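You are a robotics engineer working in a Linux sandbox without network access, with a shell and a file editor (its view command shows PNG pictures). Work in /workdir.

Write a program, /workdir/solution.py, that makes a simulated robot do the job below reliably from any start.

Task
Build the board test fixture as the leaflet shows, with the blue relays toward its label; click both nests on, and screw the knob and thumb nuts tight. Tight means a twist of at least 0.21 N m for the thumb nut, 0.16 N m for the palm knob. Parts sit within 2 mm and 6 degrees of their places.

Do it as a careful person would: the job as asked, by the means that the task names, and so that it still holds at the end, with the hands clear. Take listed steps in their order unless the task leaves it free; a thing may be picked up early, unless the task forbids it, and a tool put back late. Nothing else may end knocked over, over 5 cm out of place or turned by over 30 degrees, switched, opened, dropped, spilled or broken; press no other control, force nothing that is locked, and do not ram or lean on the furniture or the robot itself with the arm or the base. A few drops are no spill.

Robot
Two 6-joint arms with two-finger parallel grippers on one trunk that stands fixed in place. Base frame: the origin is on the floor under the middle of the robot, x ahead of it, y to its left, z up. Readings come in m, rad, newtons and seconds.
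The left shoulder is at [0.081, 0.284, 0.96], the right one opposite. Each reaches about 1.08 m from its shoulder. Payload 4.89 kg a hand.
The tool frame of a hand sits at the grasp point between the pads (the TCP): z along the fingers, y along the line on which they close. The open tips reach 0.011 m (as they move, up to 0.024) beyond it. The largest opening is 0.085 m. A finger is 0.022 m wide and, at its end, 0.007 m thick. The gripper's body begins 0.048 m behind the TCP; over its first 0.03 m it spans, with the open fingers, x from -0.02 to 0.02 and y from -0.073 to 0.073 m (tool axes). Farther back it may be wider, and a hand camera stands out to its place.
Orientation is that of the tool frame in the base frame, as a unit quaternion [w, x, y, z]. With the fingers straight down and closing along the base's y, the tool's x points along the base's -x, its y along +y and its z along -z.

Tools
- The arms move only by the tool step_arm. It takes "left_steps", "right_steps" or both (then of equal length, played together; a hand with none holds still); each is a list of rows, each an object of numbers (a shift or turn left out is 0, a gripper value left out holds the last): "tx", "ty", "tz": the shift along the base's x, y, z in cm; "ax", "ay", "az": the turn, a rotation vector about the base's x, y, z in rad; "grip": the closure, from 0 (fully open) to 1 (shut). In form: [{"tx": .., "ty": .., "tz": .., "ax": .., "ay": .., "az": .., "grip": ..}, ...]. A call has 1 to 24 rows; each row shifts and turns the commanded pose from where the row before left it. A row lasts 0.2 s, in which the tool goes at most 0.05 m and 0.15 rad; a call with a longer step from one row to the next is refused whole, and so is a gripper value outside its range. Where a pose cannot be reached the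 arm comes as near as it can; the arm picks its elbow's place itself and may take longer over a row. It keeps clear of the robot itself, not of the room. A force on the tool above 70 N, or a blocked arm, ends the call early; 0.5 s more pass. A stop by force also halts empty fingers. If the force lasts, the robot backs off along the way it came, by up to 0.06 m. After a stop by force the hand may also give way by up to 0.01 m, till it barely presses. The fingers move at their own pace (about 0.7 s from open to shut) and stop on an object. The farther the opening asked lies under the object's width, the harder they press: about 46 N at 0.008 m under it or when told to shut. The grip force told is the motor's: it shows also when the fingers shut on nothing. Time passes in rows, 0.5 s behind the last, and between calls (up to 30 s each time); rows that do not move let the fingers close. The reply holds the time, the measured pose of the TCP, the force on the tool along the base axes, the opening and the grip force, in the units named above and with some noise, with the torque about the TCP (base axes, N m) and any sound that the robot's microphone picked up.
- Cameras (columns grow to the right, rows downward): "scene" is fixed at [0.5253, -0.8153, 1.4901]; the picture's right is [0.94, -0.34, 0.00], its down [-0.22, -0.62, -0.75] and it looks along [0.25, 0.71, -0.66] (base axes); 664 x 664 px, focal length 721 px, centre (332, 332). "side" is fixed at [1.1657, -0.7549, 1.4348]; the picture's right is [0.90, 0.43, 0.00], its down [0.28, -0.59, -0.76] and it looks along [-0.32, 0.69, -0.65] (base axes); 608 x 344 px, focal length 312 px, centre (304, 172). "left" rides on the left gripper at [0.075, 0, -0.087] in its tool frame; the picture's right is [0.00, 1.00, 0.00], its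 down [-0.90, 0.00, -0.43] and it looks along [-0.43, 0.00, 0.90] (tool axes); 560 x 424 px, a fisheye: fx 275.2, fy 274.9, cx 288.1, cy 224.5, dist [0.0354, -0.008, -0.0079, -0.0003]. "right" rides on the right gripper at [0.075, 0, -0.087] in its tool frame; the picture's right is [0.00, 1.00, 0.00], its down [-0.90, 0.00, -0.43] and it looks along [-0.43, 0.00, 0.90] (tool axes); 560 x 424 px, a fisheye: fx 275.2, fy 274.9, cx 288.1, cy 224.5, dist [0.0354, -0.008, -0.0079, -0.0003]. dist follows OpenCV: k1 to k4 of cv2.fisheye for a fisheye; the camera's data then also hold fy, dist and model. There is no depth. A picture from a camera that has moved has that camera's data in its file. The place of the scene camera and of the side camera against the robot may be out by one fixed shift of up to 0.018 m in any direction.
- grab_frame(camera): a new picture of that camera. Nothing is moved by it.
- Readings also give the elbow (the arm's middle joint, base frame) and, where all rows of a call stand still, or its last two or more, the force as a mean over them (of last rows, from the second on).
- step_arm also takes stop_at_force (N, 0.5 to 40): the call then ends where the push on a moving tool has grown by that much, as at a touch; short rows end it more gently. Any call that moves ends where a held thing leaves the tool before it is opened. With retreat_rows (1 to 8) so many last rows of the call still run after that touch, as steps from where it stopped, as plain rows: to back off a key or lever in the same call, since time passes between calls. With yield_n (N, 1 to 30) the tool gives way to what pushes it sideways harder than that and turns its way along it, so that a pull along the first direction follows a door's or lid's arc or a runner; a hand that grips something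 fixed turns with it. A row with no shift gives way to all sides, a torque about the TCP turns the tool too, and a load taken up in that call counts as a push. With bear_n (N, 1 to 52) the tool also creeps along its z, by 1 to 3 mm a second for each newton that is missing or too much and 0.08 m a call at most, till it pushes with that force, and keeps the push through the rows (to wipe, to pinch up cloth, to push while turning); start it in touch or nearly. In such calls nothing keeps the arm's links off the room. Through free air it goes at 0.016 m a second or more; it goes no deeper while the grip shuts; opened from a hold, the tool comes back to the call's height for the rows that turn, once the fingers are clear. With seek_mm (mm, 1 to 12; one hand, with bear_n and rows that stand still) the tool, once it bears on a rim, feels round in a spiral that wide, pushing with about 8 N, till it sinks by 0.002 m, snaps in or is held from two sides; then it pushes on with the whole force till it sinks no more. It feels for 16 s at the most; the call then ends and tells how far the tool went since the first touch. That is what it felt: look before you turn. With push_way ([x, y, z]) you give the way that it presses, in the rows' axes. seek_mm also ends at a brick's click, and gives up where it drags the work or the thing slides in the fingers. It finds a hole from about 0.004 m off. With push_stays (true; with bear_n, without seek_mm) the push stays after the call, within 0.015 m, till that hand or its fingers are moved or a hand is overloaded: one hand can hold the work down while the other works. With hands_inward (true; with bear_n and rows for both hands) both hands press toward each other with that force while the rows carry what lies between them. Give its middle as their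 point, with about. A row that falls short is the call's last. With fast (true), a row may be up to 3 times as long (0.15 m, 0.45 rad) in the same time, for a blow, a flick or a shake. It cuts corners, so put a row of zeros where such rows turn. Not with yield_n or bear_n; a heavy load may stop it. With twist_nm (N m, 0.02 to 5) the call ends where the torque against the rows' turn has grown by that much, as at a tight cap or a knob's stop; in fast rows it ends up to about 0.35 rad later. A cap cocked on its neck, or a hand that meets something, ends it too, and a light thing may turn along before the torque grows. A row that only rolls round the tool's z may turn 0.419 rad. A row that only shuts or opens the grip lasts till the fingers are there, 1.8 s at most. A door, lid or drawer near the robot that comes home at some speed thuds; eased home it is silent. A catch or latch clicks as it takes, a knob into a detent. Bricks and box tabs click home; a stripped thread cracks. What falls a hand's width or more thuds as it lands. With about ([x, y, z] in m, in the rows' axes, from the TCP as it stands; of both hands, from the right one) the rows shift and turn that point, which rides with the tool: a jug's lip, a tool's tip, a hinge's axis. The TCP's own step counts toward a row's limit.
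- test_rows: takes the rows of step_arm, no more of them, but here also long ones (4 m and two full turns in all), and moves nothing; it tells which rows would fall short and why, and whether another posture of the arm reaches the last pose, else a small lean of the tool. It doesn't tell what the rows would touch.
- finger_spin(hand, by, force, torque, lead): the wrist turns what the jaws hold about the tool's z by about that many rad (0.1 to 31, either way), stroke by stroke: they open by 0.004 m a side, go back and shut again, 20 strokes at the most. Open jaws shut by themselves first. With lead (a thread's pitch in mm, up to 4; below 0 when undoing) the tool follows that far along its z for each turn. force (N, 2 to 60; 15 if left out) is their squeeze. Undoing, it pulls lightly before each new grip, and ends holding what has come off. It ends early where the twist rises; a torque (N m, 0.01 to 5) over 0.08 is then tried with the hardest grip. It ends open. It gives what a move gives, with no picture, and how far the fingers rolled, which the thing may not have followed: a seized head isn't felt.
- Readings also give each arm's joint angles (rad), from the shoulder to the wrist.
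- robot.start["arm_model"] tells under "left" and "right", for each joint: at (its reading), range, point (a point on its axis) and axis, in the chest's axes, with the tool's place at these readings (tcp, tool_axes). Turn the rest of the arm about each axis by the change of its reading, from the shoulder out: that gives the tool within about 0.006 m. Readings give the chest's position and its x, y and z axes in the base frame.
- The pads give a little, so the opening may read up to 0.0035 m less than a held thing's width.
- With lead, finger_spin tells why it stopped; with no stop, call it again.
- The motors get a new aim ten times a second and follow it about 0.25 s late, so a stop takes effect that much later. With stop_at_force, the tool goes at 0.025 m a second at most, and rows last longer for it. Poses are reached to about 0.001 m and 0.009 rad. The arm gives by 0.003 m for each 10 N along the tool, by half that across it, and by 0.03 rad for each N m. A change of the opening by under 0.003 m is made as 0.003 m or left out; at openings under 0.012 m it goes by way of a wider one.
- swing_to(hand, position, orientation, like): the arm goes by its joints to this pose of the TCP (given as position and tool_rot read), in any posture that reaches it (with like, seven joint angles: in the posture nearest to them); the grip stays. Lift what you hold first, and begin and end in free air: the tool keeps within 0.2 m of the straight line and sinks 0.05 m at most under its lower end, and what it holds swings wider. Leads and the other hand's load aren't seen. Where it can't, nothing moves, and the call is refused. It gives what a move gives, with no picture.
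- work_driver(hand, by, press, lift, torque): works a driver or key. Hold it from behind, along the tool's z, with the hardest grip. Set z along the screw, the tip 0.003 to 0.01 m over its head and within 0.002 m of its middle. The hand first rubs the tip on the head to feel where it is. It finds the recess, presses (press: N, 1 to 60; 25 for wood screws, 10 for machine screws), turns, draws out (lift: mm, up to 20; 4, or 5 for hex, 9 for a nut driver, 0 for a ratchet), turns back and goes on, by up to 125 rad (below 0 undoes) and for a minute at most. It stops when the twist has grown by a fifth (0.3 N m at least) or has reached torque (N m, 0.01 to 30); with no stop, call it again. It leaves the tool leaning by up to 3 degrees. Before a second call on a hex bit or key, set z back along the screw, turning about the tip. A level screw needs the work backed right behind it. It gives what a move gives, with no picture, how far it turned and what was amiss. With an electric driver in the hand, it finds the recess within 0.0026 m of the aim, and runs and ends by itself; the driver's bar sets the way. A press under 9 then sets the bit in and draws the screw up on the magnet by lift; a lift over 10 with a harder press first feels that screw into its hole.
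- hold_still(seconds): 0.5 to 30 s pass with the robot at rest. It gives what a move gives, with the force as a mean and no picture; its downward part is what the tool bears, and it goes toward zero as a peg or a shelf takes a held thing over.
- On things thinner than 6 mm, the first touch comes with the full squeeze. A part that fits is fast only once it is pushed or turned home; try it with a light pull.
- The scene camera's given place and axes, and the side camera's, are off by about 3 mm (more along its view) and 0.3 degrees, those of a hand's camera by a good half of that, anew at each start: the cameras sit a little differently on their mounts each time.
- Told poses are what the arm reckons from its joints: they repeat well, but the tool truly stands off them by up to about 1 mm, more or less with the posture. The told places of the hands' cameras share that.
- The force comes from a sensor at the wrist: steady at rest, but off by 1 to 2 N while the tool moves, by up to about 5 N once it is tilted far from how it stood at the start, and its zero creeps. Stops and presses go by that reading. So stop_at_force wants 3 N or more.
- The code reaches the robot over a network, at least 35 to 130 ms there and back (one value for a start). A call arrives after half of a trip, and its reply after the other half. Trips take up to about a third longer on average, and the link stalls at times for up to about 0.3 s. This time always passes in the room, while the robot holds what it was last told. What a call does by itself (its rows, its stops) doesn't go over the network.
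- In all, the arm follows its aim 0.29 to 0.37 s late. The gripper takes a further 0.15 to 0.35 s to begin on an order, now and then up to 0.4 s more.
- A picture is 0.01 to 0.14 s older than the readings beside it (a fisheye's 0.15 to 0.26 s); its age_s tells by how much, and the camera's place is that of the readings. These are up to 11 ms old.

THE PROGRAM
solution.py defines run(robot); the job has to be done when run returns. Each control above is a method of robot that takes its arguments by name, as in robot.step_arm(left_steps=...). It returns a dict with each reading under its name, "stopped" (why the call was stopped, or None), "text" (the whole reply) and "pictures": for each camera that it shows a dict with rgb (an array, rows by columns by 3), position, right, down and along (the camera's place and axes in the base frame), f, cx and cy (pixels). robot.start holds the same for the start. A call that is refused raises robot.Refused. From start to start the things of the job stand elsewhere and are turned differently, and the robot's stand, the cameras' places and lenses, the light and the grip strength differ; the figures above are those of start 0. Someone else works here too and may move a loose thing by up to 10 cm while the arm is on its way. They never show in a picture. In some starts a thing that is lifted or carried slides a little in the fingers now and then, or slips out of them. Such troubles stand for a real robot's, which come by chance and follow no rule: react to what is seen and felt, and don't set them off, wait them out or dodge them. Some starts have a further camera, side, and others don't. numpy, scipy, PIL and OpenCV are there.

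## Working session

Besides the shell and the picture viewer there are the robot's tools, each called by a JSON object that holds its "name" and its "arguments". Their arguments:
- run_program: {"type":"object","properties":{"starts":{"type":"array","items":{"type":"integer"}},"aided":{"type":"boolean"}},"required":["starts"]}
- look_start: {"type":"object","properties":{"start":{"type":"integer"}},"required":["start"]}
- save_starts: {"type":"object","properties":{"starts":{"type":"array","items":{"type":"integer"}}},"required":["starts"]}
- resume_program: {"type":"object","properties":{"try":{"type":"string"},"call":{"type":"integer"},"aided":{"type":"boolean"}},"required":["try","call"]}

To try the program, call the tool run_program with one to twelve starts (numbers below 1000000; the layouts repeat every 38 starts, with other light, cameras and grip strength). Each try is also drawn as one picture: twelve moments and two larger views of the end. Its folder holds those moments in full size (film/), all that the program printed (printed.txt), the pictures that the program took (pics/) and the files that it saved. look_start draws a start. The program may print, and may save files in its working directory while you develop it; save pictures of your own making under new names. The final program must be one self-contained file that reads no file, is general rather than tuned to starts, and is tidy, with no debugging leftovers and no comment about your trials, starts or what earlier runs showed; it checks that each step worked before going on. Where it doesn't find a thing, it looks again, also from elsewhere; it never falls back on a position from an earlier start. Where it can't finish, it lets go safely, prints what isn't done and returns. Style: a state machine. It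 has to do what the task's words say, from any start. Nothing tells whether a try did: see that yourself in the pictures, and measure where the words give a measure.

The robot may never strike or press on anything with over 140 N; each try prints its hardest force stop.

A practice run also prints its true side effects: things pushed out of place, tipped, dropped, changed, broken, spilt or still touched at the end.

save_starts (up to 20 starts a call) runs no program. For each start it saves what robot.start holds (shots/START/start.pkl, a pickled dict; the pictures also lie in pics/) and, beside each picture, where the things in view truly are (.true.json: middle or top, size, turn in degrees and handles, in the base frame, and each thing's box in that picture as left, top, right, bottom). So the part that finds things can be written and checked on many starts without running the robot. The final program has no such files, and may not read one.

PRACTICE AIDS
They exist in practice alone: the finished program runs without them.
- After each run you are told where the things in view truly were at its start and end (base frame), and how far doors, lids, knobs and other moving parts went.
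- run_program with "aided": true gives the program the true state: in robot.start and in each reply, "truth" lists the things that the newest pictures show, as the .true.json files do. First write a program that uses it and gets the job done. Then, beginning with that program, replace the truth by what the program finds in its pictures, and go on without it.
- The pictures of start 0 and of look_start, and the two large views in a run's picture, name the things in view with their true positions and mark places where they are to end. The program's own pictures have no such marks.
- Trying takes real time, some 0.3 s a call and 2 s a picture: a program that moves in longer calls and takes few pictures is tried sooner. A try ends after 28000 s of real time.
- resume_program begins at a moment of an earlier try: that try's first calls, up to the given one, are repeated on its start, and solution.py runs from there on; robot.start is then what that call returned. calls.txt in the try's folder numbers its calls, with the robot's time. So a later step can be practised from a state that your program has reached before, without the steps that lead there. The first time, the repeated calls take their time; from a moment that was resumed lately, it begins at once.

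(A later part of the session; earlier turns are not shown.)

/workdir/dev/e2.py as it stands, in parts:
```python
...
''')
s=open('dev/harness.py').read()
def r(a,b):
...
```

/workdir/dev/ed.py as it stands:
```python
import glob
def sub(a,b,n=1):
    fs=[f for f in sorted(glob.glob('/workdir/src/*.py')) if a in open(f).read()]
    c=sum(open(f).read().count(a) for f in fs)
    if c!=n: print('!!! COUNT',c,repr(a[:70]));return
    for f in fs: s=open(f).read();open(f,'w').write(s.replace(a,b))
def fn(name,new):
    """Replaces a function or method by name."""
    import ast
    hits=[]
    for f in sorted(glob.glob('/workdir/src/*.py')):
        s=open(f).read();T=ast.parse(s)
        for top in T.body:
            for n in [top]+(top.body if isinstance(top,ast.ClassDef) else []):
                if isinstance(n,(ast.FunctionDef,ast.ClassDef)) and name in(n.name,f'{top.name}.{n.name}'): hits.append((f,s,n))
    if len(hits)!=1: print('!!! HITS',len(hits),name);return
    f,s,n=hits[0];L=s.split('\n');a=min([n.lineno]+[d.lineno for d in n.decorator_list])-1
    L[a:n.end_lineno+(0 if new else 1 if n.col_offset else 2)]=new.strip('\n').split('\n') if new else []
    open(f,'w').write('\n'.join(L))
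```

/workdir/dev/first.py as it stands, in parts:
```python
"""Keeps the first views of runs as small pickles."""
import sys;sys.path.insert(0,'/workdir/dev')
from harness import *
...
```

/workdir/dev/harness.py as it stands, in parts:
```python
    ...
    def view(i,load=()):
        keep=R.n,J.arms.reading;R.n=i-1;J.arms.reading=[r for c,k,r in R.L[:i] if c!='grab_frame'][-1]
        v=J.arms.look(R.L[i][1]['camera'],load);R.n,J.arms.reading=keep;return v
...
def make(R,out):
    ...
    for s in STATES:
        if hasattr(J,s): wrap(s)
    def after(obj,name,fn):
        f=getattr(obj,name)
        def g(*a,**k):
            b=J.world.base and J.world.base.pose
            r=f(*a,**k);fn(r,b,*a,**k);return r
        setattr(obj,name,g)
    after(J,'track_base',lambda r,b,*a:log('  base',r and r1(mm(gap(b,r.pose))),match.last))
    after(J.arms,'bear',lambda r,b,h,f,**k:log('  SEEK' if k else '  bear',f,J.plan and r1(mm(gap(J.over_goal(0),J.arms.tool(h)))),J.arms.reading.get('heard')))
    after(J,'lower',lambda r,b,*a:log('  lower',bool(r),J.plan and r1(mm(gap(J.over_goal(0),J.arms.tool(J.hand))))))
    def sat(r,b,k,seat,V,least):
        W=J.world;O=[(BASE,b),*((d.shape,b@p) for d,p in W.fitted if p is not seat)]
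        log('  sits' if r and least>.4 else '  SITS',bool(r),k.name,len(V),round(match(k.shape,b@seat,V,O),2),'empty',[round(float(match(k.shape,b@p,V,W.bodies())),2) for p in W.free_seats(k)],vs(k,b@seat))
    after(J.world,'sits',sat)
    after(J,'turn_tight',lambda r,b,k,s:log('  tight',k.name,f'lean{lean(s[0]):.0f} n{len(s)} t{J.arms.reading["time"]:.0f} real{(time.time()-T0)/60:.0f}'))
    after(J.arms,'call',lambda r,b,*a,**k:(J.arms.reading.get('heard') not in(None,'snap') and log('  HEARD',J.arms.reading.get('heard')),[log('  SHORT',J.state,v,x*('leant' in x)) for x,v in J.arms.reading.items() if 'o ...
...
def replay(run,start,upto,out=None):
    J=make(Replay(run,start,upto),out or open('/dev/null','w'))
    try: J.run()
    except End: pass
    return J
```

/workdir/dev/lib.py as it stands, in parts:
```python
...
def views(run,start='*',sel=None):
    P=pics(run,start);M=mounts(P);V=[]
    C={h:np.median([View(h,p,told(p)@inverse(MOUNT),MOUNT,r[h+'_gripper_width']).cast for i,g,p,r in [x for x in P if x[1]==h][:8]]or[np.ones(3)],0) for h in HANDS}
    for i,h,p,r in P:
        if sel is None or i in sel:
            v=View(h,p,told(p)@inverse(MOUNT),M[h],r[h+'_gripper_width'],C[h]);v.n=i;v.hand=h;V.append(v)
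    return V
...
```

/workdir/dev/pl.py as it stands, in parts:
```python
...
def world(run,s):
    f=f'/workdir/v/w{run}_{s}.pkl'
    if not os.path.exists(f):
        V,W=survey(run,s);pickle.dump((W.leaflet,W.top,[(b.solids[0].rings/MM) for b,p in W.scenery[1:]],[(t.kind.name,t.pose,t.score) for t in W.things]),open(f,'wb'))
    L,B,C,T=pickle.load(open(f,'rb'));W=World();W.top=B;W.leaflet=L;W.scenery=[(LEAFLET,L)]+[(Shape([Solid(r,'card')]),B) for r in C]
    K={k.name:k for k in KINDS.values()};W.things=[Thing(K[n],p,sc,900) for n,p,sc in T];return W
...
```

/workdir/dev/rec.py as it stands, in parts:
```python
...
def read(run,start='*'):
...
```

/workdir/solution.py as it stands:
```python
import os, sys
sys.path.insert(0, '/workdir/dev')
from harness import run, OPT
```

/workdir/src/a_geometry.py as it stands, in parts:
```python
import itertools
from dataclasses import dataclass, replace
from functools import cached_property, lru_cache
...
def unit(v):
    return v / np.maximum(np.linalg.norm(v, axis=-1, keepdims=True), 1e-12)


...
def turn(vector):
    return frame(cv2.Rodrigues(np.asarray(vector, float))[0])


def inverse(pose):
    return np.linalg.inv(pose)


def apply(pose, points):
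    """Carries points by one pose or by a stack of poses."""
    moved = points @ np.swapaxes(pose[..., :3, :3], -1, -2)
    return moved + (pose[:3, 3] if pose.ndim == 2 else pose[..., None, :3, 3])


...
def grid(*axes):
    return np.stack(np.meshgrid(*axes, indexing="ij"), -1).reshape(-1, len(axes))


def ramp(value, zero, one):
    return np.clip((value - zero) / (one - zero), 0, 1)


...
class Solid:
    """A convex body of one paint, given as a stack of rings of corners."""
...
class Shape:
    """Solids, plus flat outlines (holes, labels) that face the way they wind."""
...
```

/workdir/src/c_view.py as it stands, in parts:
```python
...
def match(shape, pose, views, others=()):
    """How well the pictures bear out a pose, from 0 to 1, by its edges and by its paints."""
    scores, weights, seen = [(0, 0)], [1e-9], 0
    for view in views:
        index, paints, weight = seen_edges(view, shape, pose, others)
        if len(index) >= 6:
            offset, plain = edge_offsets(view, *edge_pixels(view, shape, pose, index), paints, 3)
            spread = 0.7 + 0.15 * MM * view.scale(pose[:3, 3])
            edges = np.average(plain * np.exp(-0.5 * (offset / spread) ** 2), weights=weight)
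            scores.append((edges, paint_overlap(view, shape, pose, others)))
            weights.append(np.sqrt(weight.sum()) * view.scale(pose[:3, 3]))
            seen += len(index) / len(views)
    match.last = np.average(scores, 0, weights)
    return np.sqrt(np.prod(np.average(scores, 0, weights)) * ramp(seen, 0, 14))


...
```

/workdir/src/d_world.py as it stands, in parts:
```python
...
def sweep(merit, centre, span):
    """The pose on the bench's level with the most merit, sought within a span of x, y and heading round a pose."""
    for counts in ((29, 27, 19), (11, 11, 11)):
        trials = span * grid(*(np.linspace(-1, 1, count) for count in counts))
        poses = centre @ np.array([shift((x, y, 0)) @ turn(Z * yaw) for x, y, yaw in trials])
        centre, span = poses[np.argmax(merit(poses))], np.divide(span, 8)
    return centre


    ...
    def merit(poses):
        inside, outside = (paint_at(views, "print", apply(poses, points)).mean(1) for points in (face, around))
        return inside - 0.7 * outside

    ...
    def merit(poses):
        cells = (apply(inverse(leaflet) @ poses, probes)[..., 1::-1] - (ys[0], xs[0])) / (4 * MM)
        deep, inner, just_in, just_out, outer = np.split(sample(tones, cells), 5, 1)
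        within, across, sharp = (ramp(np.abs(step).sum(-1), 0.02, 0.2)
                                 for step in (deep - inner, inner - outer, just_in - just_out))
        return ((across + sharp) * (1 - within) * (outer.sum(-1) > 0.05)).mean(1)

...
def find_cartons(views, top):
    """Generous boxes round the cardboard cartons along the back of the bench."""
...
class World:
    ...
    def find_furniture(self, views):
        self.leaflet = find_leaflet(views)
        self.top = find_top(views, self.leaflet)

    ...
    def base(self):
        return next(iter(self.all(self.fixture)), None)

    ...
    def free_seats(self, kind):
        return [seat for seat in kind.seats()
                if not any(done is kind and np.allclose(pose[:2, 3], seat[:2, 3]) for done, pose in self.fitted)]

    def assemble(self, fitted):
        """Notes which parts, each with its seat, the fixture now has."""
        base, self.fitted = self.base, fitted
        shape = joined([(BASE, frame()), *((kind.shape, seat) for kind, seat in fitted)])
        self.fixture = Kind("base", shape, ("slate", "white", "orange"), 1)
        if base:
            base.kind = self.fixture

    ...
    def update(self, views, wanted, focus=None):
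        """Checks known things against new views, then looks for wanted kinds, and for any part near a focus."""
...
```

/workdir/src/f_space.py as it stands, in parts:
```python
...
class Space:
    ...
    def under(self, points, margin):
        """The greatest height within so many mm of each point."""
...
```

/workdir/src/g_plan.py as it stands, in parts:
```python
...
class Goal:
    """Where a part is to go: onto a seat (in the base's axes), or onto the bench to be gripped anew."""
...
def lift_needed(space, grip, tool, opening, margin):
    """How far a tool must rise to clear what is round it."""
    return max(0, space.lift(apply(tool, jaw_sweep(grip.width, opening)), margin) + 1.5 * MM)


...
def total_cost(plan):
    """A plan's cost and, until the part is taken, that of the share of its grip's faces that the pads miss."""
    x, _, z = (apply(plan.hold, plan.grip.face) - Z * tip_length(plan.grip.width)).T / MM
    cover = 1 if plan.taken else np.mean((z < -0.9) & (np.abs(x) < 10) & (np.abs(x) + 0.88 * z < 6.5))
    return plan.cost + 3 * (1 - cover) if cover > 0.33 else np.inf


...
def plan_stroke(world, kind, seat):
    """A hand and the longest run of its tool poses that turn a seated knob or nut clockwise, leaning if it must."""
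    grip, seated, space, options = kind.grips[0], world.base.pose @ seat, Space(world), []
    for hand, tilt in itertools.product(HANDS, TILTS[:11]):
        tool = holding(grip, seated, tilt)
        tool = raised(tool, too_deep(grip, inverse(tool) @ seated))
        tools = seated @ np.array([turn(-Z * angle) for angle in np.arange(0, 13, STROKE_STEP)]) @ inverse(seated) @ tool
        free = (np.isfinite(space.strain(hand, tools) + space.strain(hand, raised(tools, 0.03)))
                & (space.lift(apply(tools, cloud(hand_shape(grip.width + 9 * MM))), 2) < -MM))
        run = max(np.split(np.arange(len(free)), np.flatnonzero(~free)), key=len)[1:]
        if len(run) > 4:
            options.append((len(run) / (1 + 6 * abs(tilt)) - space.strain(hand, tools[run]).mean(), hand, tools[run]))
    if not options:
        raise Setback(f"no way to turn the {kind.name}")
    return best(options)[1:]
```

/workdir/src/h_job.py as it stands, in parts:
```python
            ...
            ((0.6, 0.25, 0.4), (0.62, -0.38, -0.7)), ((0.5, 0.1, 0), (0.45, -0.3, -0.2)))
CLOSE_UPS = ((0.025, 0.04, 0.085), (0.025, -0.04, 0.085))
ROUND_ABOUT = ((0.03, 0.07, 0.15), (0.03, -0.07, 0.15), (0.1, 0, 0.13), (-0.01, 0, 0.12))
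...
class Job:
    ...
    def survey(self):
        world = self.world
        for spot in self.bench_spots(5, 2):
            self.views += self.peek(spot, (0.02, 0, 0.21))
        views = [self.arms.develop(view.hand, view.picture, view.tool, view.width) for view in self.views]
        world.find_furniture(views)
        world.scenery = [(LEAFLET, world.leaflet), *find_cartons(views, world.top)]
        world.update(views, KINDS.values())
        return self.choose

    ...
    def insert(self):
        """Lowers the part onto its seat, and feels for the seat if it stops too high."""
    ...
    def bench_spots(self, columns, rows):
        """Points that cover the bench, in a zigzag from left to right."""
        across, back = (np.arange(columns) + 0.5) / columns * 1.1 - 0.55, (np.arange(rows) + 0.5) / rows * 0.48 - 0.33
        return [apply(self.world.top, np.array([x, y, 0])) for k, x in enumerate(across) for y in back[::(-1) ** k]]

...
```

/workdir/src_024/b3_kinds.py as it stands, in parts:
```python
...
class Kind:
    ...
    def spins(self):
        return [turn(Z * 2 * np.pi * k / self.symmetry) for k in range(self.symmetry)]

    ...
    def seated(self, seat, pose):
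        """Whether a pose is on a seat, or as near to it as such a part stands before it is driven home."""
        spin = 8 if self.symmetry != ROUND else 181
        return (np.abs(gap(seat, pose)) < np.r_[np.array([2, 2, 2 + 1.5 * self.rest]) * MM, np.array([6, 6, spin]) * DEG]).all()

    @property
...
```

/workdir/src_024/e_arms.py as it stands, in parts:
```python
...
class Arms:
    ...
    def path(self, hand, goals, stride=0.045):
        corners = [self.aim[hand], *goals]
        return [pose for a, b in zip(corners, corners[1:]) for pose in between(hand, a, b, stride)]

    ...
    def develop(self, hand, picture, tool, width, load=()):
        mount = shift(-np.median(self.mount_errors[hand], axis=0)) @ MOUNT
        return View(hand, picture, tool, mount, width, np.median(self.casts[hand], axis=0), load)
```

```bash
cd /workdir; for s in 106 143 113 76; do mv runs/025_start$s/pics runs/025_start$s/keep; done; ls runs/025_start106; cat runs/025_start106/log.txt runs/025_start106/printed.txt; tail -3 runs/025_start106/calls.txt | cut -c1-200; free -m; cat /sys/fs/cgroup/memory.max /sys/fs/cgroup/memory.events /sys/fs/cgroup/memory.peak 2>/dev/null; dmesg 2>/dev/null | tail -5; N=16 python3 dev/lg.py 25
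```

```text
calls.txt
film
film.png
keep
log.txt
printed.txt
rec.pkl
snaps.pkl
solution.py
26 43.3 s grab_frame
27 45.8 s step_arm
28 45.9 s grab_frame
               total        used        free      shared  buff/cache   available
Mem:            3984         363        3305          13         547        3621
Swap:              0           0           0
== 102 layout 26
[257] grasp nest [546.8, -80.1, 745.6] up1.00 s0.91 l c0.4 lean0/0 g6/6 err(-0,-0,1;0/0) 
[262] grasp SETBACK the nest has moved 
[263] audit > choose  
[269] choose nest [546.8, -80.1, 745.6] up1.00 s0.91   
[377] grasp presser pin [843.2, 202.3, 756.6] up1.00 s0.82 l c0.2 lean1/0 g6/6 err(-1,0,1;1/0) 
[395]   SITS False presser pin 1 0.13 empty [0.1] err(-1,-0,0;0/0)
[401]   SITS True presser pin 2 0.73 empty [0.03] err(-0,-0,0;0/0)
[407] grasp presser pin [584.0, 437.6, 756.6] up1.00 s0.87 l c1.5 lean5/5 g6/6 err(-0,-0,1;1/0) 
[426]   SITS False presser pin 1 0.07 empty [] err(1,-0,0;0/0)
[431]   SITS True presser pin 2 0.75 empty [] err(1,-0,-0;0/0)
...
[663]   tight thumb nut lean0 n42 t1283 real28
[676]   tight thumb nut lean0 n41 t1308 real29
[686]   tight thumb nut lean0 n42 t1324 real29
[689] withdraw > None   | t lean0 n42 t1324 real29
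== 103 layout 27
[389] grasp presser pin [592.2, 111.0, 755.9] up1.00 s0.98 l c0.2 lean1/0 g6/6 err(0,-1,-0;1/0) 
[409]   SITS False presser pin 1 0.56 empty [] err(1,0,0;0/0)
[414]   SITS True presser pin 2 0.79 empty [] err(0,-0,1;0/0)
[418] grasp palm knob [826.6, -103.5, 755.9] up1.00 s0.98 r c0.0 lean0/0 g6/6  
[485]   tight palm knob lean0 n42 t900 real19
[558] grasp thumb nut [522.8, -275.4, 748.4] up1.00 s0.97 r c0.0 lean0/0 g6/6  
[638]   tight thumb nut lean0 n42 t1200 real26
[663]   tight thumb nut lean0 n42 t1245 real28
[674]   tight thumb nut lean0 n42 t1265 real28
[676] withdraw > None   | t lean0 n42 t1265 real28
== 106 layout 30
 | []
== 109 layout 33
[33] grasp relay board [494.3, -133.1, 747.2] up1.00 s0.85 l c0.6 lean0/1 g6/6 err(0,-0,-1;1/0) 
[46] carry SETBACK the relay board slipped out  5 (left hand): the held thing left the tool
[53] follow > choose  [([619.6, -52.4, 770.1], 0.92)]
[59] check relay board [620.3, -52.1, 767.4] up1.00 s0.89  err(0,-0,-1;0/0) 
[68] audit > choose  
[73] grasp pillar [610.8, 355.1, 758.8] up1.00 s0.85 l c0.4 lean0/0 g6/6 err(1,0,-1;0/0) 
[83]   hold [-0.7, 0.0, -2.6, 0.0, 0.2, 0.0] 0.73 err(0,1,0;0/1)
[147] grasp pillar [796.5, 194.4, 758.0] up1.00 s0.83 l c0.4 lean0/0 g6/6 err(1,-1,-2;0/0) 
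[166]   SITS False pillar 1 0.36 empty [] err(0,0,-1;0/0)
[172]   SITS True pillar 2 0.63 empty [] err(0,1,1;0/0)
...
[647]   tight thumb nut lean0 n42 t1241 real30
[675]   tight thumb nut lean0 n41 t1299 real32
[685]   tight thumb nut lean0 n42 t1314 real32
[688] withdraw > None   | t lean0 n42 t1314 real32
== 113 layout 37
[28] survey > choose ([('pin', 0.63)], 20, [653.7, -49.2]) 
[202] grasp probe block [640.4, 52.7, 748.4] up1.00 s0.91 l c0.8 lean0/0 g6/6 err(-1,-0,-1;0/0) 
[208] grasp SETBACK the fingers missed the probe block 
[209] audit > choose  
[215] choose probe block [640.4, 52.7, 748.4] up1.00 s0.91  ERR(-89,-18,-1;0/0) 
[222] follow > choose  [([727.7, 70.7, 747.8], 0.85)]
[353] grasp press plate [543.7, -284.2, 770.7] up1.00 s0.67 l c0.8 lean0/0 g6/6 err(-0,1,2;0/0) 
[377] grasp presser pin [791.5, 200.6, 756.3] up1.00 s0.89 l c0.2 lean0/0 g6/6 err(-1,-0,0;0/0) 
[395]   SITS False presser pin 1 0.26 empty [0.0] err(-2,1,0;0/0)
[401]   SITS True presser pin 2 0.75 empty [0.06] err(-1,1,1;0/0)
...
[658]   tight thumb nut lean0 n42 t1230 real28
[684]   tight thumb nut lean0 n42 t1266 real29
[694]   tight thumb nut lean0 n42 t1283 real30
[697] withdraw > None   | t lean0 n42 t1283 real30
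== 143 layout 29
[32] grasp relay board [720.4, -187.4, 748.0] up1.00 s0.94 r c0.5 lean0/0 g6/6 err(0,-0,0;0/0) 
[36] grasp SETBACK the relay board has moved 
[38] audit > choose  
[43] choose relay board [720.4, -187.4, 748.0] up1.00 s0.94  ERR(-78,-38,0;0/0) 
[96] grasp pillar [808.0, 409.9, 760.1] up1.00 s0.89 l c1.2 lean5/5 g6/6 err(0,-0,0;0/0) 
[115]   SITS False pillar 1 0.53 empty [0.0, 0.0] err(-0,0,1;0/0)
[122]   SITS True pillar 2 0.6 empty [0.0, 0.0] err(0,-1,0;0/0)
[129] grasp pillar [989.2, 195.7, 760.4] up1.00 s0.89 l c2.1 lean16/16 g6/6 err(0,1,0;1/0) 
[149]   SITS False pillar 1 0.54 empty [0.0] err(0,1,1;0/0)
[157]   SITS False pillar 2 0.56 empty [0.0] err(-0,1,0;0/0)
...
[682]   tight thumb nut lean0 n41 t1356 real30
[701]   tight thumb nut lean0 n42 t1396 real32
[711]   tight thumb nut lean0 n42 t1418 real32
[713] withdraw > None   | t lean0 n42 t1418 real32
== 76 layout 0
[32] grasp relay board [825.5, -411.3, 748.6] up1.00 s0.96 r c0.6 lean0/0 g6/6 err(-1,-0,1;0/0) 
[42]   hold [-0.7, -0.1, 2.2, -0.0, -3.1, -0.0] 0.85 err(-0,0,0;3/4)
[207] grasp probe block [632.5, 264.7, 749.5] up1.00 s0.95 l c0.8 lean0/0 g6/6 err(-1,-0,1;0/0) 
[216] carry SETBACK the probe block slipped out  8 (left hand): the held thing left the tool
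[222] follow > choose  [([741.7, 93.8, 749.7], 0.92)]
[222] audit > choose  
[226] grasp probe block [741.9, 94.0, 749.5] up1.00 s0.93 l c0.7 lean0/0 g6/6 err(-0,0,0;0/0) 
[241] insert SETBACK the probe block slipped out  4 (left hand): the held thing left the tool
[250] follow > choose  []
[254] check probe block [811.8, -56.8, 789.6] up1.00 s0.93  err(-0,-1,-0;0/0) 
...
[658]   tight thumb nut lean0 n41 t1260 real29
[690]   tight thumb nut lean0 n41 t1309 real31
[704]   tight thumb nut lean0 n41 t1332 real32
[707] withdraw > None   | t lean0 n41 t1332 real32
== 82 layout 6
[81] grasp pillar [808.3, 243.0, 760.2] up1.00 s0.76 l c0.8 lean0/0 g6/6 err(1,-0,0;0/0) 
[99]   SITS False pillar 1 0.47 empty [0.0, 0.0] err(0,-1,1;0/0)
[106]   SITS True pillar 2 0.67 empty [0.0, 0.0] err(-0,-0,1;0/0)
[187] grasp probe block [553.2, 407.4, 749.7] up1.00 s0.93 l c2.0 lean5/4 g6/6 err(0,0,1;1/0) 
[203]   SEEK 12 [0.6, -1.7, -0.7, 0.4, 0.5, -0.0] None
[213] grasp probe block [630.2, 424.4, 748.8] up1.00 s0.95 l c3.4 lean16/16 g6/6 err(1,-1,-0;0/0) 
[229]   SEEK 12 [0.6, 0.7, -0.1, -1.8, 0.8, -0.2] None
[415] grasp palm knob [832.9, -409.4, 755.9] up1.00 s0.99 r c0.0 lean0/0 g6/6  
[483]   tight palm knob lean0 n41 t866 real21
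[547] grasp thumb nut [797.9, -310.3, 747.6] up1.00 s0.95 r c0.0 lean0/0 g6/6  
[636]   tight thumb nut lean0 n41 t1154 real30
[666]   tight thumb nut lean0 n42 t1196 real32
[679]   tight thumb nut lean0 n41 t1216 real33
[682] withdraw > None   | t lean0 n41 t1216 real33
== 87 layout 11
[157] grasp probe plate [909.2, -265.6, 764.8] up1.00 s0.75 r c0.5 lean0/0 g6/6 err(0,-1,1;0/0) 
[164] grasp SETBACK the probe plate slipped out  6 (right hand): the held thing left the tool
[171] follow > choose  []
[179] audit > choose  
[209] grasp probe block [890.3, 424.9, 749.0] up1.00 s0.93 l c1.8 lean0/0 g6/3 err(0,-1,0;0/0) 
[226]   SEEK 12 [-0.6, -0.8, -0.9, 0.6, 0.0, -0.2] None
[391] grasp presser pin [823.1, 414.5, 756.8] up1.00 s0.93 l c0.3 lean0/0 g6/6 err(0,-1,1;0/0) 
[410]   SITS False presser pin 1 0.51 empty [0.07] err(-1,-0,1;0/0)
[415]   SITS True presser pin 2 0.69 empty [0.05] err(-0,-0,0;0/0)
[421] grasp presser pin [661.6, 54.0, 756.5] up1.00 s1.00 l c0.2 lean0/0 g6/6 err(-0,-0,0;0/0) 
...
[674]   tight thumb nut lean0 n42 t1260 real27
[700]   tight thumb nut lean0 n42 t1301 real29
[709]   tight thumb nut lean0 n42 t1316 real29
[712] withdraw > None   | t lean0 n42 t1316 real29
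== 88 layout 12
[33] grasp relay board [564.7, 8.9, 748.2] up1.00 s0.87 l c0.5 lean0/0 g6/6 err(-0,-0,0;0/0) 
[43]   hold [-0.3, 0.2, 2.6, -0.3, -1.4, 0.2] 0.84 err(0,-0,-1;1/2)
[46] carry SETBACK the relay board slipped out  7 (left hand): the held thing left the tool
[53] follow > choose  [([728.6, 17.2, 768.0], 0.83)]
[58] check relay board [728.5, 16.8, 767.8] up1.00 s0.92  err(-1,-0,-0;0/0) 
[66] audit > choose  
[119] grasp pillar [810.7, 140.7, 759.7] up1.00 s0.88 l c0.4 lean0/0 g6/6 err(-0,-0,-0;0/0) 
[137]   SITS False pillar 1 0.48 empty [0.0] err(-0,0,-0;0/0)
[144]   SITS True pillar 2 0.65 empty [0.0] err(-0,-0,-0;0/0)
[151] grasp pillar [534.3, 199.9, 759.9] up1.00 s0.86 r c0.3 lean0/0 g6/6 err(0,-0,-0;0/0) 
...
[705]   tight thumb nut lean0 n42 t1257 real29
[716]   tight thumb nut lean0 n42 t1275 real29
[735]   tight thumb nut lean0 n42 t1307 real30
[738] withdraw > None   | t lean0 n42 t1307 real30
== 95 layout 19
[105] grasp pillar [710.4, 298.5, 761.0] up1.00 s0.80 l c0.4 lean0/0 g6/6 err(-1,0,1;0/0) 
[124]   SITS False pillar 1 0.48 empty [0.0] err(-1,-0,0;0/0)
[131]   SITS True pillar 2 0.65 empty [0.0] err(-0,-0,0;0/0)
[138] grasp pillar [600.6, 48.0, 760.6] up1.00 s0.83 l c0.4 lean0/0 g6/6 err(-0,0,1;0/0) 
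[157]   SITS False pillar 1 0.39 empty [] err(-1,1,0;0/0)
[165]   SITS True pillar 2 0.67 empty [] err(-0,0,0;0/0)
[368] grasp presser pin [830.6, 207.5, 757.2] up1.00 s0.90 l c0.3 lean0/0 g6/6 err(-0,-1,1;0/0) 
[385]   SITS False presser pin 1 0.65 empty [0.06] err(-1,-0,1;0/0)
[391]   SITS True presser pin 2 0.73 empty [0.12] err(-0,0,1;0/0)
[395] choose presser pin [700.1, -412.5, 755.9] up1.00 s0.62  ERR(120,-284,-0;0/0) 
...
[649]   tight thumb nut lean0 n42 t1202 real28
[660]   tight thumb nut lean0 n42 t1226 real28
[670]   tight thumb nut lean0 n42 t1240 real28
[674] withdraw > None   | t lean0 n42 t1240 real28
== 98 layout 22
[128] grasp pillar [558.5, 384.6, 759.9] up1.00 s0.74 l c1.7 lean10/10 g6/6 err(-0,-0,-0;0/0) 
[144]   SEEK 12 [-1.1, 0.4, -0.6, -0.2, -0.2, -0.2] None
[206] grasp probe block [540.7, 215.0, 748.9] up1.00 s0.96 r c1.6 lean5/5 g6/6 err(1,-0,-0;0/0) 
[216]   hold [0.0, 0.0, 0.0, 0.0, 0.0, 0.0] 0.3 ERR(1,0,3;0/2)
[219]   hold [0.0, 0.0, 0.0, 0.0, 0.0, 0.0] 0.32 ERR(0,0,3;0/1)
[230] grasp nest [661.2, 49.1, 745.8] up1.00 s0.90 l c0.4 lean0/1 g6/6  
[240]   hold [-0.4, -0.0, 1.9, -0.0, -2.4, 0.0] 0.86 
[363] grasp presser pin [561.4, 80.0, 756.9] up1.00 s0.82 l c0.2 lean0/0 g6/6 err(-1,-0,1;0/0) 
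[380]   SITS False presser pin 1 0.41 empty [0.05] err(-1,0,0;0/0)
[386]   SITS True presser pin 2 0.75 empty [0.05] err(-0,0,0;0/0)
...
[627]   tight thumb nut lean0 n41 t1176 real27
[667]   tight thumb nut lean0 n41 t1247 real29
[678]   tight thumb nut lean0 n41 t1272 real30
[681] withdraw > None   | t lean0 n41 t1272 real30
```

```bash
cd /workdir && cat > /tmp/t.py <<'E'
import sys;sys.path.insert(0,'/workdir/dev')
from harness import *
import resource,tracemalloc
def peak(): return resource.getrusage(resource.RUSAGE_SELF).ru_maxrss//1024
def watch(name):
    f=getattr(lib,name)
    def g(*a,**k):
        p=peak();t=time.process_time();r=f(*a,**k)
        if peak()>p+5 or time.process_time()-t>1: print(name,p,peak(),round(time.process_time()-t,1))
        return r
    setattr(lib,name,g)
for n in 'find_leaflet find_top find_cartons locate_by_outline locate'.split(): watch(n)
print(peak())
J=replay(25,106,28,sys.stdout)
print(peak())
E
timeout 500 python3 /tmp/t.py
```

```text
83
find_leaflet 148 185 0.7
find_top 185 332 0.6
find_leaflet 332 349 2.1
find_top 349 533 1.1
locate_by_outline 533 533 2.8
[28] survey > choose ([], 20, [804.2, 2.9]) 
533
```

```bash
cd /workdir && cat > /tmp/e.py <<'E'
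import sys;sys.path.insert(0,'/workdir/dev')
from ed import *
sub('''        centre, span = poses[np.argmax(merit(poses))], np.divide(span, 8)
''','''        merits = np.concatenate([merit(batch) for batch in np.split(poses, counts[0])])
        centre, span = poses[merits.argmax()], np.divide(span, 8)
''')
sub('''        views = [self.arms.develop(view.hand, view.picture, view.tool, view.width) for view in self.views]
        world.find_furniture(views)
        world.scenery = [(LEAFLET, world.leaflet), *find_cartons(views, world.top)]
        world.update(views, KINDS.values())
''','''        for index, view in enumerate(self.views):
            self.views[index] = self.arms.develop(view.hand, view.picture, view.tool, view.width)
        world.find_furniture(self.views)
        world.scenery = [(LEAFLET, world.leaflet), *find_cartons(self.views, world.top)]
        world.update(self.views, KINDS.values())
''')
E
python3 /tmp/e.py; timeout 500 python3 /tmp/t.py; sed -i 's/replay(25,106,28,sys.stdout)/replay(25,113,420)/; s/locate_by_outline locate/locate_by_outline locate plan_move plan_stroke/' /tmp/t.py; timeout 500 python3 /tmp/t.py; grep -A14 "^\[149\]" runs/025_start143/log.txt | cut -c1-170
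sed -i "s/elif 'survey' in l: show=.*/elif 'survey' in l: show='([], 2' not in l\n        elif '  tight' in l or 'withdraw' in l or 'SITS True' in l or ('SITS False' in l and ' 1 0.' in l and 'ERR' not in l) or 'audit >' in l: show=False/" dev/lg.py
```

```text
83
find_leaflet 228 228 1.9
locate_by_outline 235 250 2.7
locate 255 266 0.3
[28] survey > choose ([], 20, [804.2, 2.9]) 
319
83
find_leaflet 245 245 1.9
locate_by_outline 252 268 2.7
locate 272 272 1.1
plan_move 286 337 0.5
grasp: the fingers missed the probe block
locate_by_outline 337 337 1.5
337
[149]   SITS False pillar 1 0.54 empty [0.0] err(0,1,1;0/0)
[157]   base [-0.1, -0.0, -0.5, 0.2, 0.1, 0.2] [0.68 0.83]
[157]   SITS False pillar 2 0.56 empty [0.0] err(-0,1,0;0/0)
[157] check SETBACK the pillar is not in its place 
[158] recover > choose  
[163] follow > choose  [([685.2, -39.5, 771.6], 0.7)]
[167] study > check pillar [685.1, -39.5, 770.7] up1.00 s0.81  err(0,0,1;0/0) cpu58 t347 real8 
[168]   sits True pillar 1 0.76 empty [0.0] err(0,0,1;0/0)
[174]   base [0.6, -0.2, -0.1, -0.0, 0.0, 0.1] [0.66 0.82]
[174]   sits True relay board 3 0.81 empty [] err(1,-1,1;0/0)
[174]   sits True pillar 3 0.66 empty [0.0] err(1,-0,1;0/0)
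[174]   sits True pillar 3 0.62 empty [0.0] err(1,-1,1;0/0)
[174]   sits True pillar 3 0.72 empty [0.0] err(1,0,1;0/0)
[174] audit > choose  
[179] study > grasp pillar [945.3, 204.6, 761.1] up1.00 s0.88 l c0.8 lean5/5 g6/6 err(0,1,1;0/0) cpu61 t370 real8 
```

```bash
cd /workdir && cat dev/build.py; awk 'length>120{print FILENAME":"FNR": "$0}' src/*.py; python3 dev/tq.py 25:113 684 694 | cut -c1-200 | head -20; cat dev/tq.py
```

```text
import glob
open('/workdir/solution.py','w').write(''.join(open(f).read() for f in sorted(glob.glob('/workdir/src/*.py'))))
src/a_geometry.py:187:     return Shape([Solid(apply(pose, solid.rings) / MM, solid.paint) for shape, pose in bodies for solid in shape.solids],
src/a_geometry.py:197:         lattice = grid(*(np.arange(low, high, spacing) for low, high in zip(solid.corners.min(0), solid.corners.max(0))))
src/b3_kinds.py:53:         return (np.abs(gap(seat, pose)) < np.r_[np.array([2, 2, 2 + 1.5 * self.rest]) * MM, np.array([6, 6, spin]) * DEG]).all()
src/d_world.py:180:     outline = np.vstack([grid((-1, 1), np.linspace(-0.95, 0.2, 12), [0]), grid(np.linspace(-0.95, 0.95, 30), [-1], [0])])
src/d_world.py:284:         seats = [seat @ spin for seat in self.free_seats(kind) for spin in kind.spins() if kind.seated(seat @ spin, pose)]
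src/d_world.py:376:             rivals = [old for old in self.all(kind) if np.linalg.norm(old.middle - new.middle) < 0.5 * kind.shape.radius]
src/f_space.py:79:             cost += sum(3 * ramp(np.linalg.norm(to_eye - unit(view.eye - target), axis=1), 0.3, 0.1) for view in earlier)
src/f_space.py:90:         needed = np.maximum(needed[1:-1], np.minimum(np.maximum(needed[2:], needed[:-2]), (tools[:, 2, 3] + lift).max()))
src/g_plan.py:142:             if total_cost(plan) < least and (plan.taken or lift_needed(space, plan.grip, plan.pick, plan.opening, 0) < 0.7 * MM):
src/g_plan.py:148:     return [Goal(world.base.pose @ seat @ spin, seat @ spin) for seat in world.free_seats(kind) for spin in kind.spins()]
src/g_plan.py:189:             walls = [space.under(part.middle + free[-1], margin) - points[:, 2].min() for margin in (10, 20, 30, 40, 55)]
src/g_plan.py:209:         costs = (2 * np.linalg.norm((contact - part.middle)[:, :2], axis=1) / part.kind.shape.radius + ramp(room, 0.01, 0)
src/g_plan.py:227:         tools = seated @ np.array([turn(-Z * angle) for angle in np.arange(0, 13, STROKE_STEP)]) @ inverse(seated) @ tool
src/h_job.py:96:             for spots, offset in ((self.bench_spots(5, 2), (0.05, 0.03, 0.19)), (self.bench_spots(9, 4), (0.03, 0, 0.11))):
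src/h_job.py:97:                 self.unsearched += [(spot, offset) for spot in sorted(spots, key=lambda spot: np.linalg.norm(spot - start))]
g36(0.00,z0) -.00:-.03 g36(-0.03,z-1) -1.90:.00 -.00:.00 
[689]pic .00:.01 g26(-0.24,z-0) .07:.34 .07:.65 g36(-0.04,z-1) 
import sys;sys.path.insert(0,'/workdir/dev')
from rec import read
run,st=sys.argv[1].split(':');L=read(run,st)
for i in range(int(sys.argv[2]),min(len(L),int(sys.argv[3])+1)):
    n,k,r=L[i]
    if n=='grab_frame': print(f'\n[{i}]pic',end=' ');continue
    h=k.get('hand') or ('left' if 'left_steps' in k else 'right');S=k.get(h+'_steps',[{}])
    a=-sum(s.get('az',0) for s in S);t=r[h+'_wrist_torque'][2]
    if 'grip' in S[0] and len(S)==1: print(f"g{r[h+'_gripper_width']*1e3:.0f}({t:.2f},z{r[h+'_wrist_force'][2]:.0f})",end=' ')
    else: print(f"{a:.2f}{'!' if r['stopped'] else ''}:{t:.2f}".replace('0.03:',':').replace('0.04:',':').replace('0.','.')+(f"z{r[h+'_wrist_force'][2]:.0f}" if a>1 else ''),end=' ')
```

```bash
cd /workdir && cat > /tmp/e.py <<'E'
import sys;sys.path.insert(0,'/workdir/dev')
from ed import *
sub('''import itertools
''','''"""Builds the board test fixture.

Every thing on the bench has a simple solid model. The hand cameras find the things by colour and
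then fit the models to the edges in their pictures. A height map of the bench serves to choose
hand, grip and lean for each part. The state machine, class Job, is at the end of the file.
"""
import itertools
''')
sub('''    match.last = np.average(scores, 0, weights)
''','')
sub('''    return Shape([Solid(apply(pose, solid.rings) / MM, solid.paint) for shape, pose in bodies for solid in shape.solids],
                 [apply(pose, np.multiply(mark, MM)) / MM for shape, pose in bodies for mark in shape.marks])
''','''    solids = [Solid(apply(pose, solid.rings) / MM, solid.paint) for shape, pose in bodies for solid in shape.solids]
    marks = [apply(pose, np.multiply(mark, MM)) / MM for shape, pose in bodies for mark in shape.marks]
    return Shape(solids, marks)
''')
sub('''        lattice = grid(*(np.arange(low, high, spacing) for low, high in zip(solid.corners.min(0), solid.corners.max(0))))
''','''        lattice = grid(*(np.arange(values.min(), values.max(), spacing) for values in solid.corners.T))
''')
sub('''        spin = 8 if self.symmetry != ROUND else 181
        return (np.abs(gap(seat, pose)) < np.r_[np.array([2, 2, 2 + 1.5 * self.rest]) * MM, np.array([6, 6, spin]) * DEG]).all()
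''','''        shifts, turns = np.array([(2, 2, 2 + 1.5 * self.rest), (6, 6, 181 if self.symmetry == ROUND else 8)])
        return (np.abs(gap(seat, pose)) < np.r_[shifts * MM, turns * DEG]).all()
''')
sub('''    outline = np.vstack([grid((-1, 1), np.linspace(-0.95, 0.2, 12), [0]), grid(np.linspace(-0.95, 0.95, 30), [-1], [0])])
''','''    ends, front = grid((-1, 1), np.linspace(-0.95, 0.2, 12), [0]), grid(np.linspace(-0.95, 0.95, 30), [-1], [0])
    outline = np.vstack([ends, front])
''')
sub('''        seats = [seat @ spin for seat in self.free_seats(kind) for spin in kind.spins() if kind.seated(seat @ spin, pose)]
''','''        seats = [seat for seat in self.turned_seats(kind) if kind.seated(seat, pose)]
''')
sub('''    def assemble(self, fitted):
''','''    def turned_seats(self, kind):
        """The free seats, each in all the turns that the part's symmetry allows."""
        return [seat @ spin for seat in self.free_seats(kind) for spin in kind.spins()]

    def assemble(self, fitted):
''')
sub('''    return [Goal(world.base.pose @ seat @ spin, seat @ spin) for seat in world.free_seats(kind) for spin in kind.spins()]
''','''    return [Goal(world.base.pose @ seat, seat) for seat in world.turned_seats(kind)]
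''')
sub('''if np.linalg.norm(old.middle - new.middle) < 0.5 * kind.shape.radius]''','''if np.linalg.norm(old.middle - new.middle) < kind.shape.radius / 2]''')
sub('''            cost += sum(3 * ramp(np.linalg.norm(to_eye - unit(view.eye - target), axis=1), 0.3, 0.1) for view in earlier)
''','''            for view in earlier:
                cost += 3 * ramp(np.linalg.norm(to_eye - unit(view.eye - target), axis=1), 0.3, 0.1)
''')
sub('''        needed = np.maximum(needed[1:-1], np.minimum(np.maximum(needed[2:], needed[:-2]), (tools[:, 2, 3] + lift).max()))
''','''        beside = np.minimum(np.maximum(needed[2:], needed[:-2]), (tools[:, 2, 3] + lift).max())
        needed = np.maximum(needed[1:-1], beside)
''')
sub('''            if total_cost(plan) < least and (plan.taken or lift_needed(space, plan.grip, plan.pick, plan.opening, 0) < 0.7 * MM):
                chosen, least = plan, total_cost(plan)
''','''            if total_cost(plan) >= least:
                continue
            if plan.taken or lift_needed(space, plan.grip, plan.pick, plan.opening, 0) < 0.7 * MM:
                chosen, least = plan, total_cost(plan)
''')
sub('''            walls = [space.under(part.middle + free[-1], margin) - points[:, 2].min() for margin in (10, 20, 30, 40, 55)]
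            ways.append((0.1 * len(free) - np.sqrt(ramp(np.array(walls), 0, 0.06)).sum(), free[-1]))
''','''            walls = np.array([space.under(part.middle + free[-1], margin) for margin in (10, 20, 30, 40, 55)])
            ways.append((0.1 * len(free) - np.sqrt(ramp(walls - points[:, 2].min(), 0, 0.06)).sum(), free[-1]))
''')
sub('''        costs = (2 * np.linalg.norm((contact - part.middle)[:, :2], axis=1) / part.kind.shape.radius + ramp(room, 0.01, 0)
                 + 200 *''','''        costs = (2 * np.linalg.norm((contact - part.middle)[:, :2], axis=1) / part.kind.shape.radius
                 + ramp(room, 0.01, 0) + 200 *''')
sub('''        tools = seated @ np.array([turn(-Z * angle) for angle in np.arange(0, 13, STROKE_STEP)]) @ inverse(seated) @ tool
''','''        tools = seated @ clockwise @ inverse(seated) @ tool
''')
sub('''    for hand, tilt in itertools.product(HANDS, TILTS[:11]):
''','''    clockwise = np.array([turn(-Z * angle) for angle in np.arange(0, 13, STROKE_STEP)])
    for hand, tilt in itertools.product(HANDS, TILTS[:11]):
''')
sub('''            for spots, offset in ((self.bench_spots(5, 2), (0.05, 0.03, 0.19)), (self.bench_spots(9, 4), (0.03, 0, 0.11))):
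                self.unsearched += [(spot, offset) for spot in sorted(spots, key=lambda spot: np.linalg.norm(spot - start))]
''','''            for columns, rows, offset in SEARCHES:
                spots = sorted(self.bench_spots(columns, rows), key=lambda spot: np.linalg.norm(spot - start))
                self.unsearched += [(spot, offset) for spot in spots]
''')
sub('''CLOSE_UPS = (''','''# Where a thing that is looked at lies in the tool's axes; searches also give the columns and rows of their grid.
SEARCHES = ((5, 2, (0.05, 0.03, 0.19)), (9, 4, (0.03, 0, 0.11)))
CLOSE_UPS = (''')
s=open('dev/harness.py').read().replace(",match.last))","))");open('dev/harness.py','w').write(s)
E
python3 /tmp/e.py; awk 'length>120{print FILENAME":"FNR": "$0}' src/*.py; cp solution.py dev/stub.py; python3 dev/build.py; python3 -c "import solution"; python3 -m pyflakes solution.py 2>&1 | head; sed -i 's/replay(25,113,420)/replay(25,113,697)/' /tmp/t.py; timeout 550 python3 /tmp/t.py | tail -3
```

```text
python3.13: No module named pyflakes
locate_by_outline 337 337 1.8
The fixture is built.
337
```

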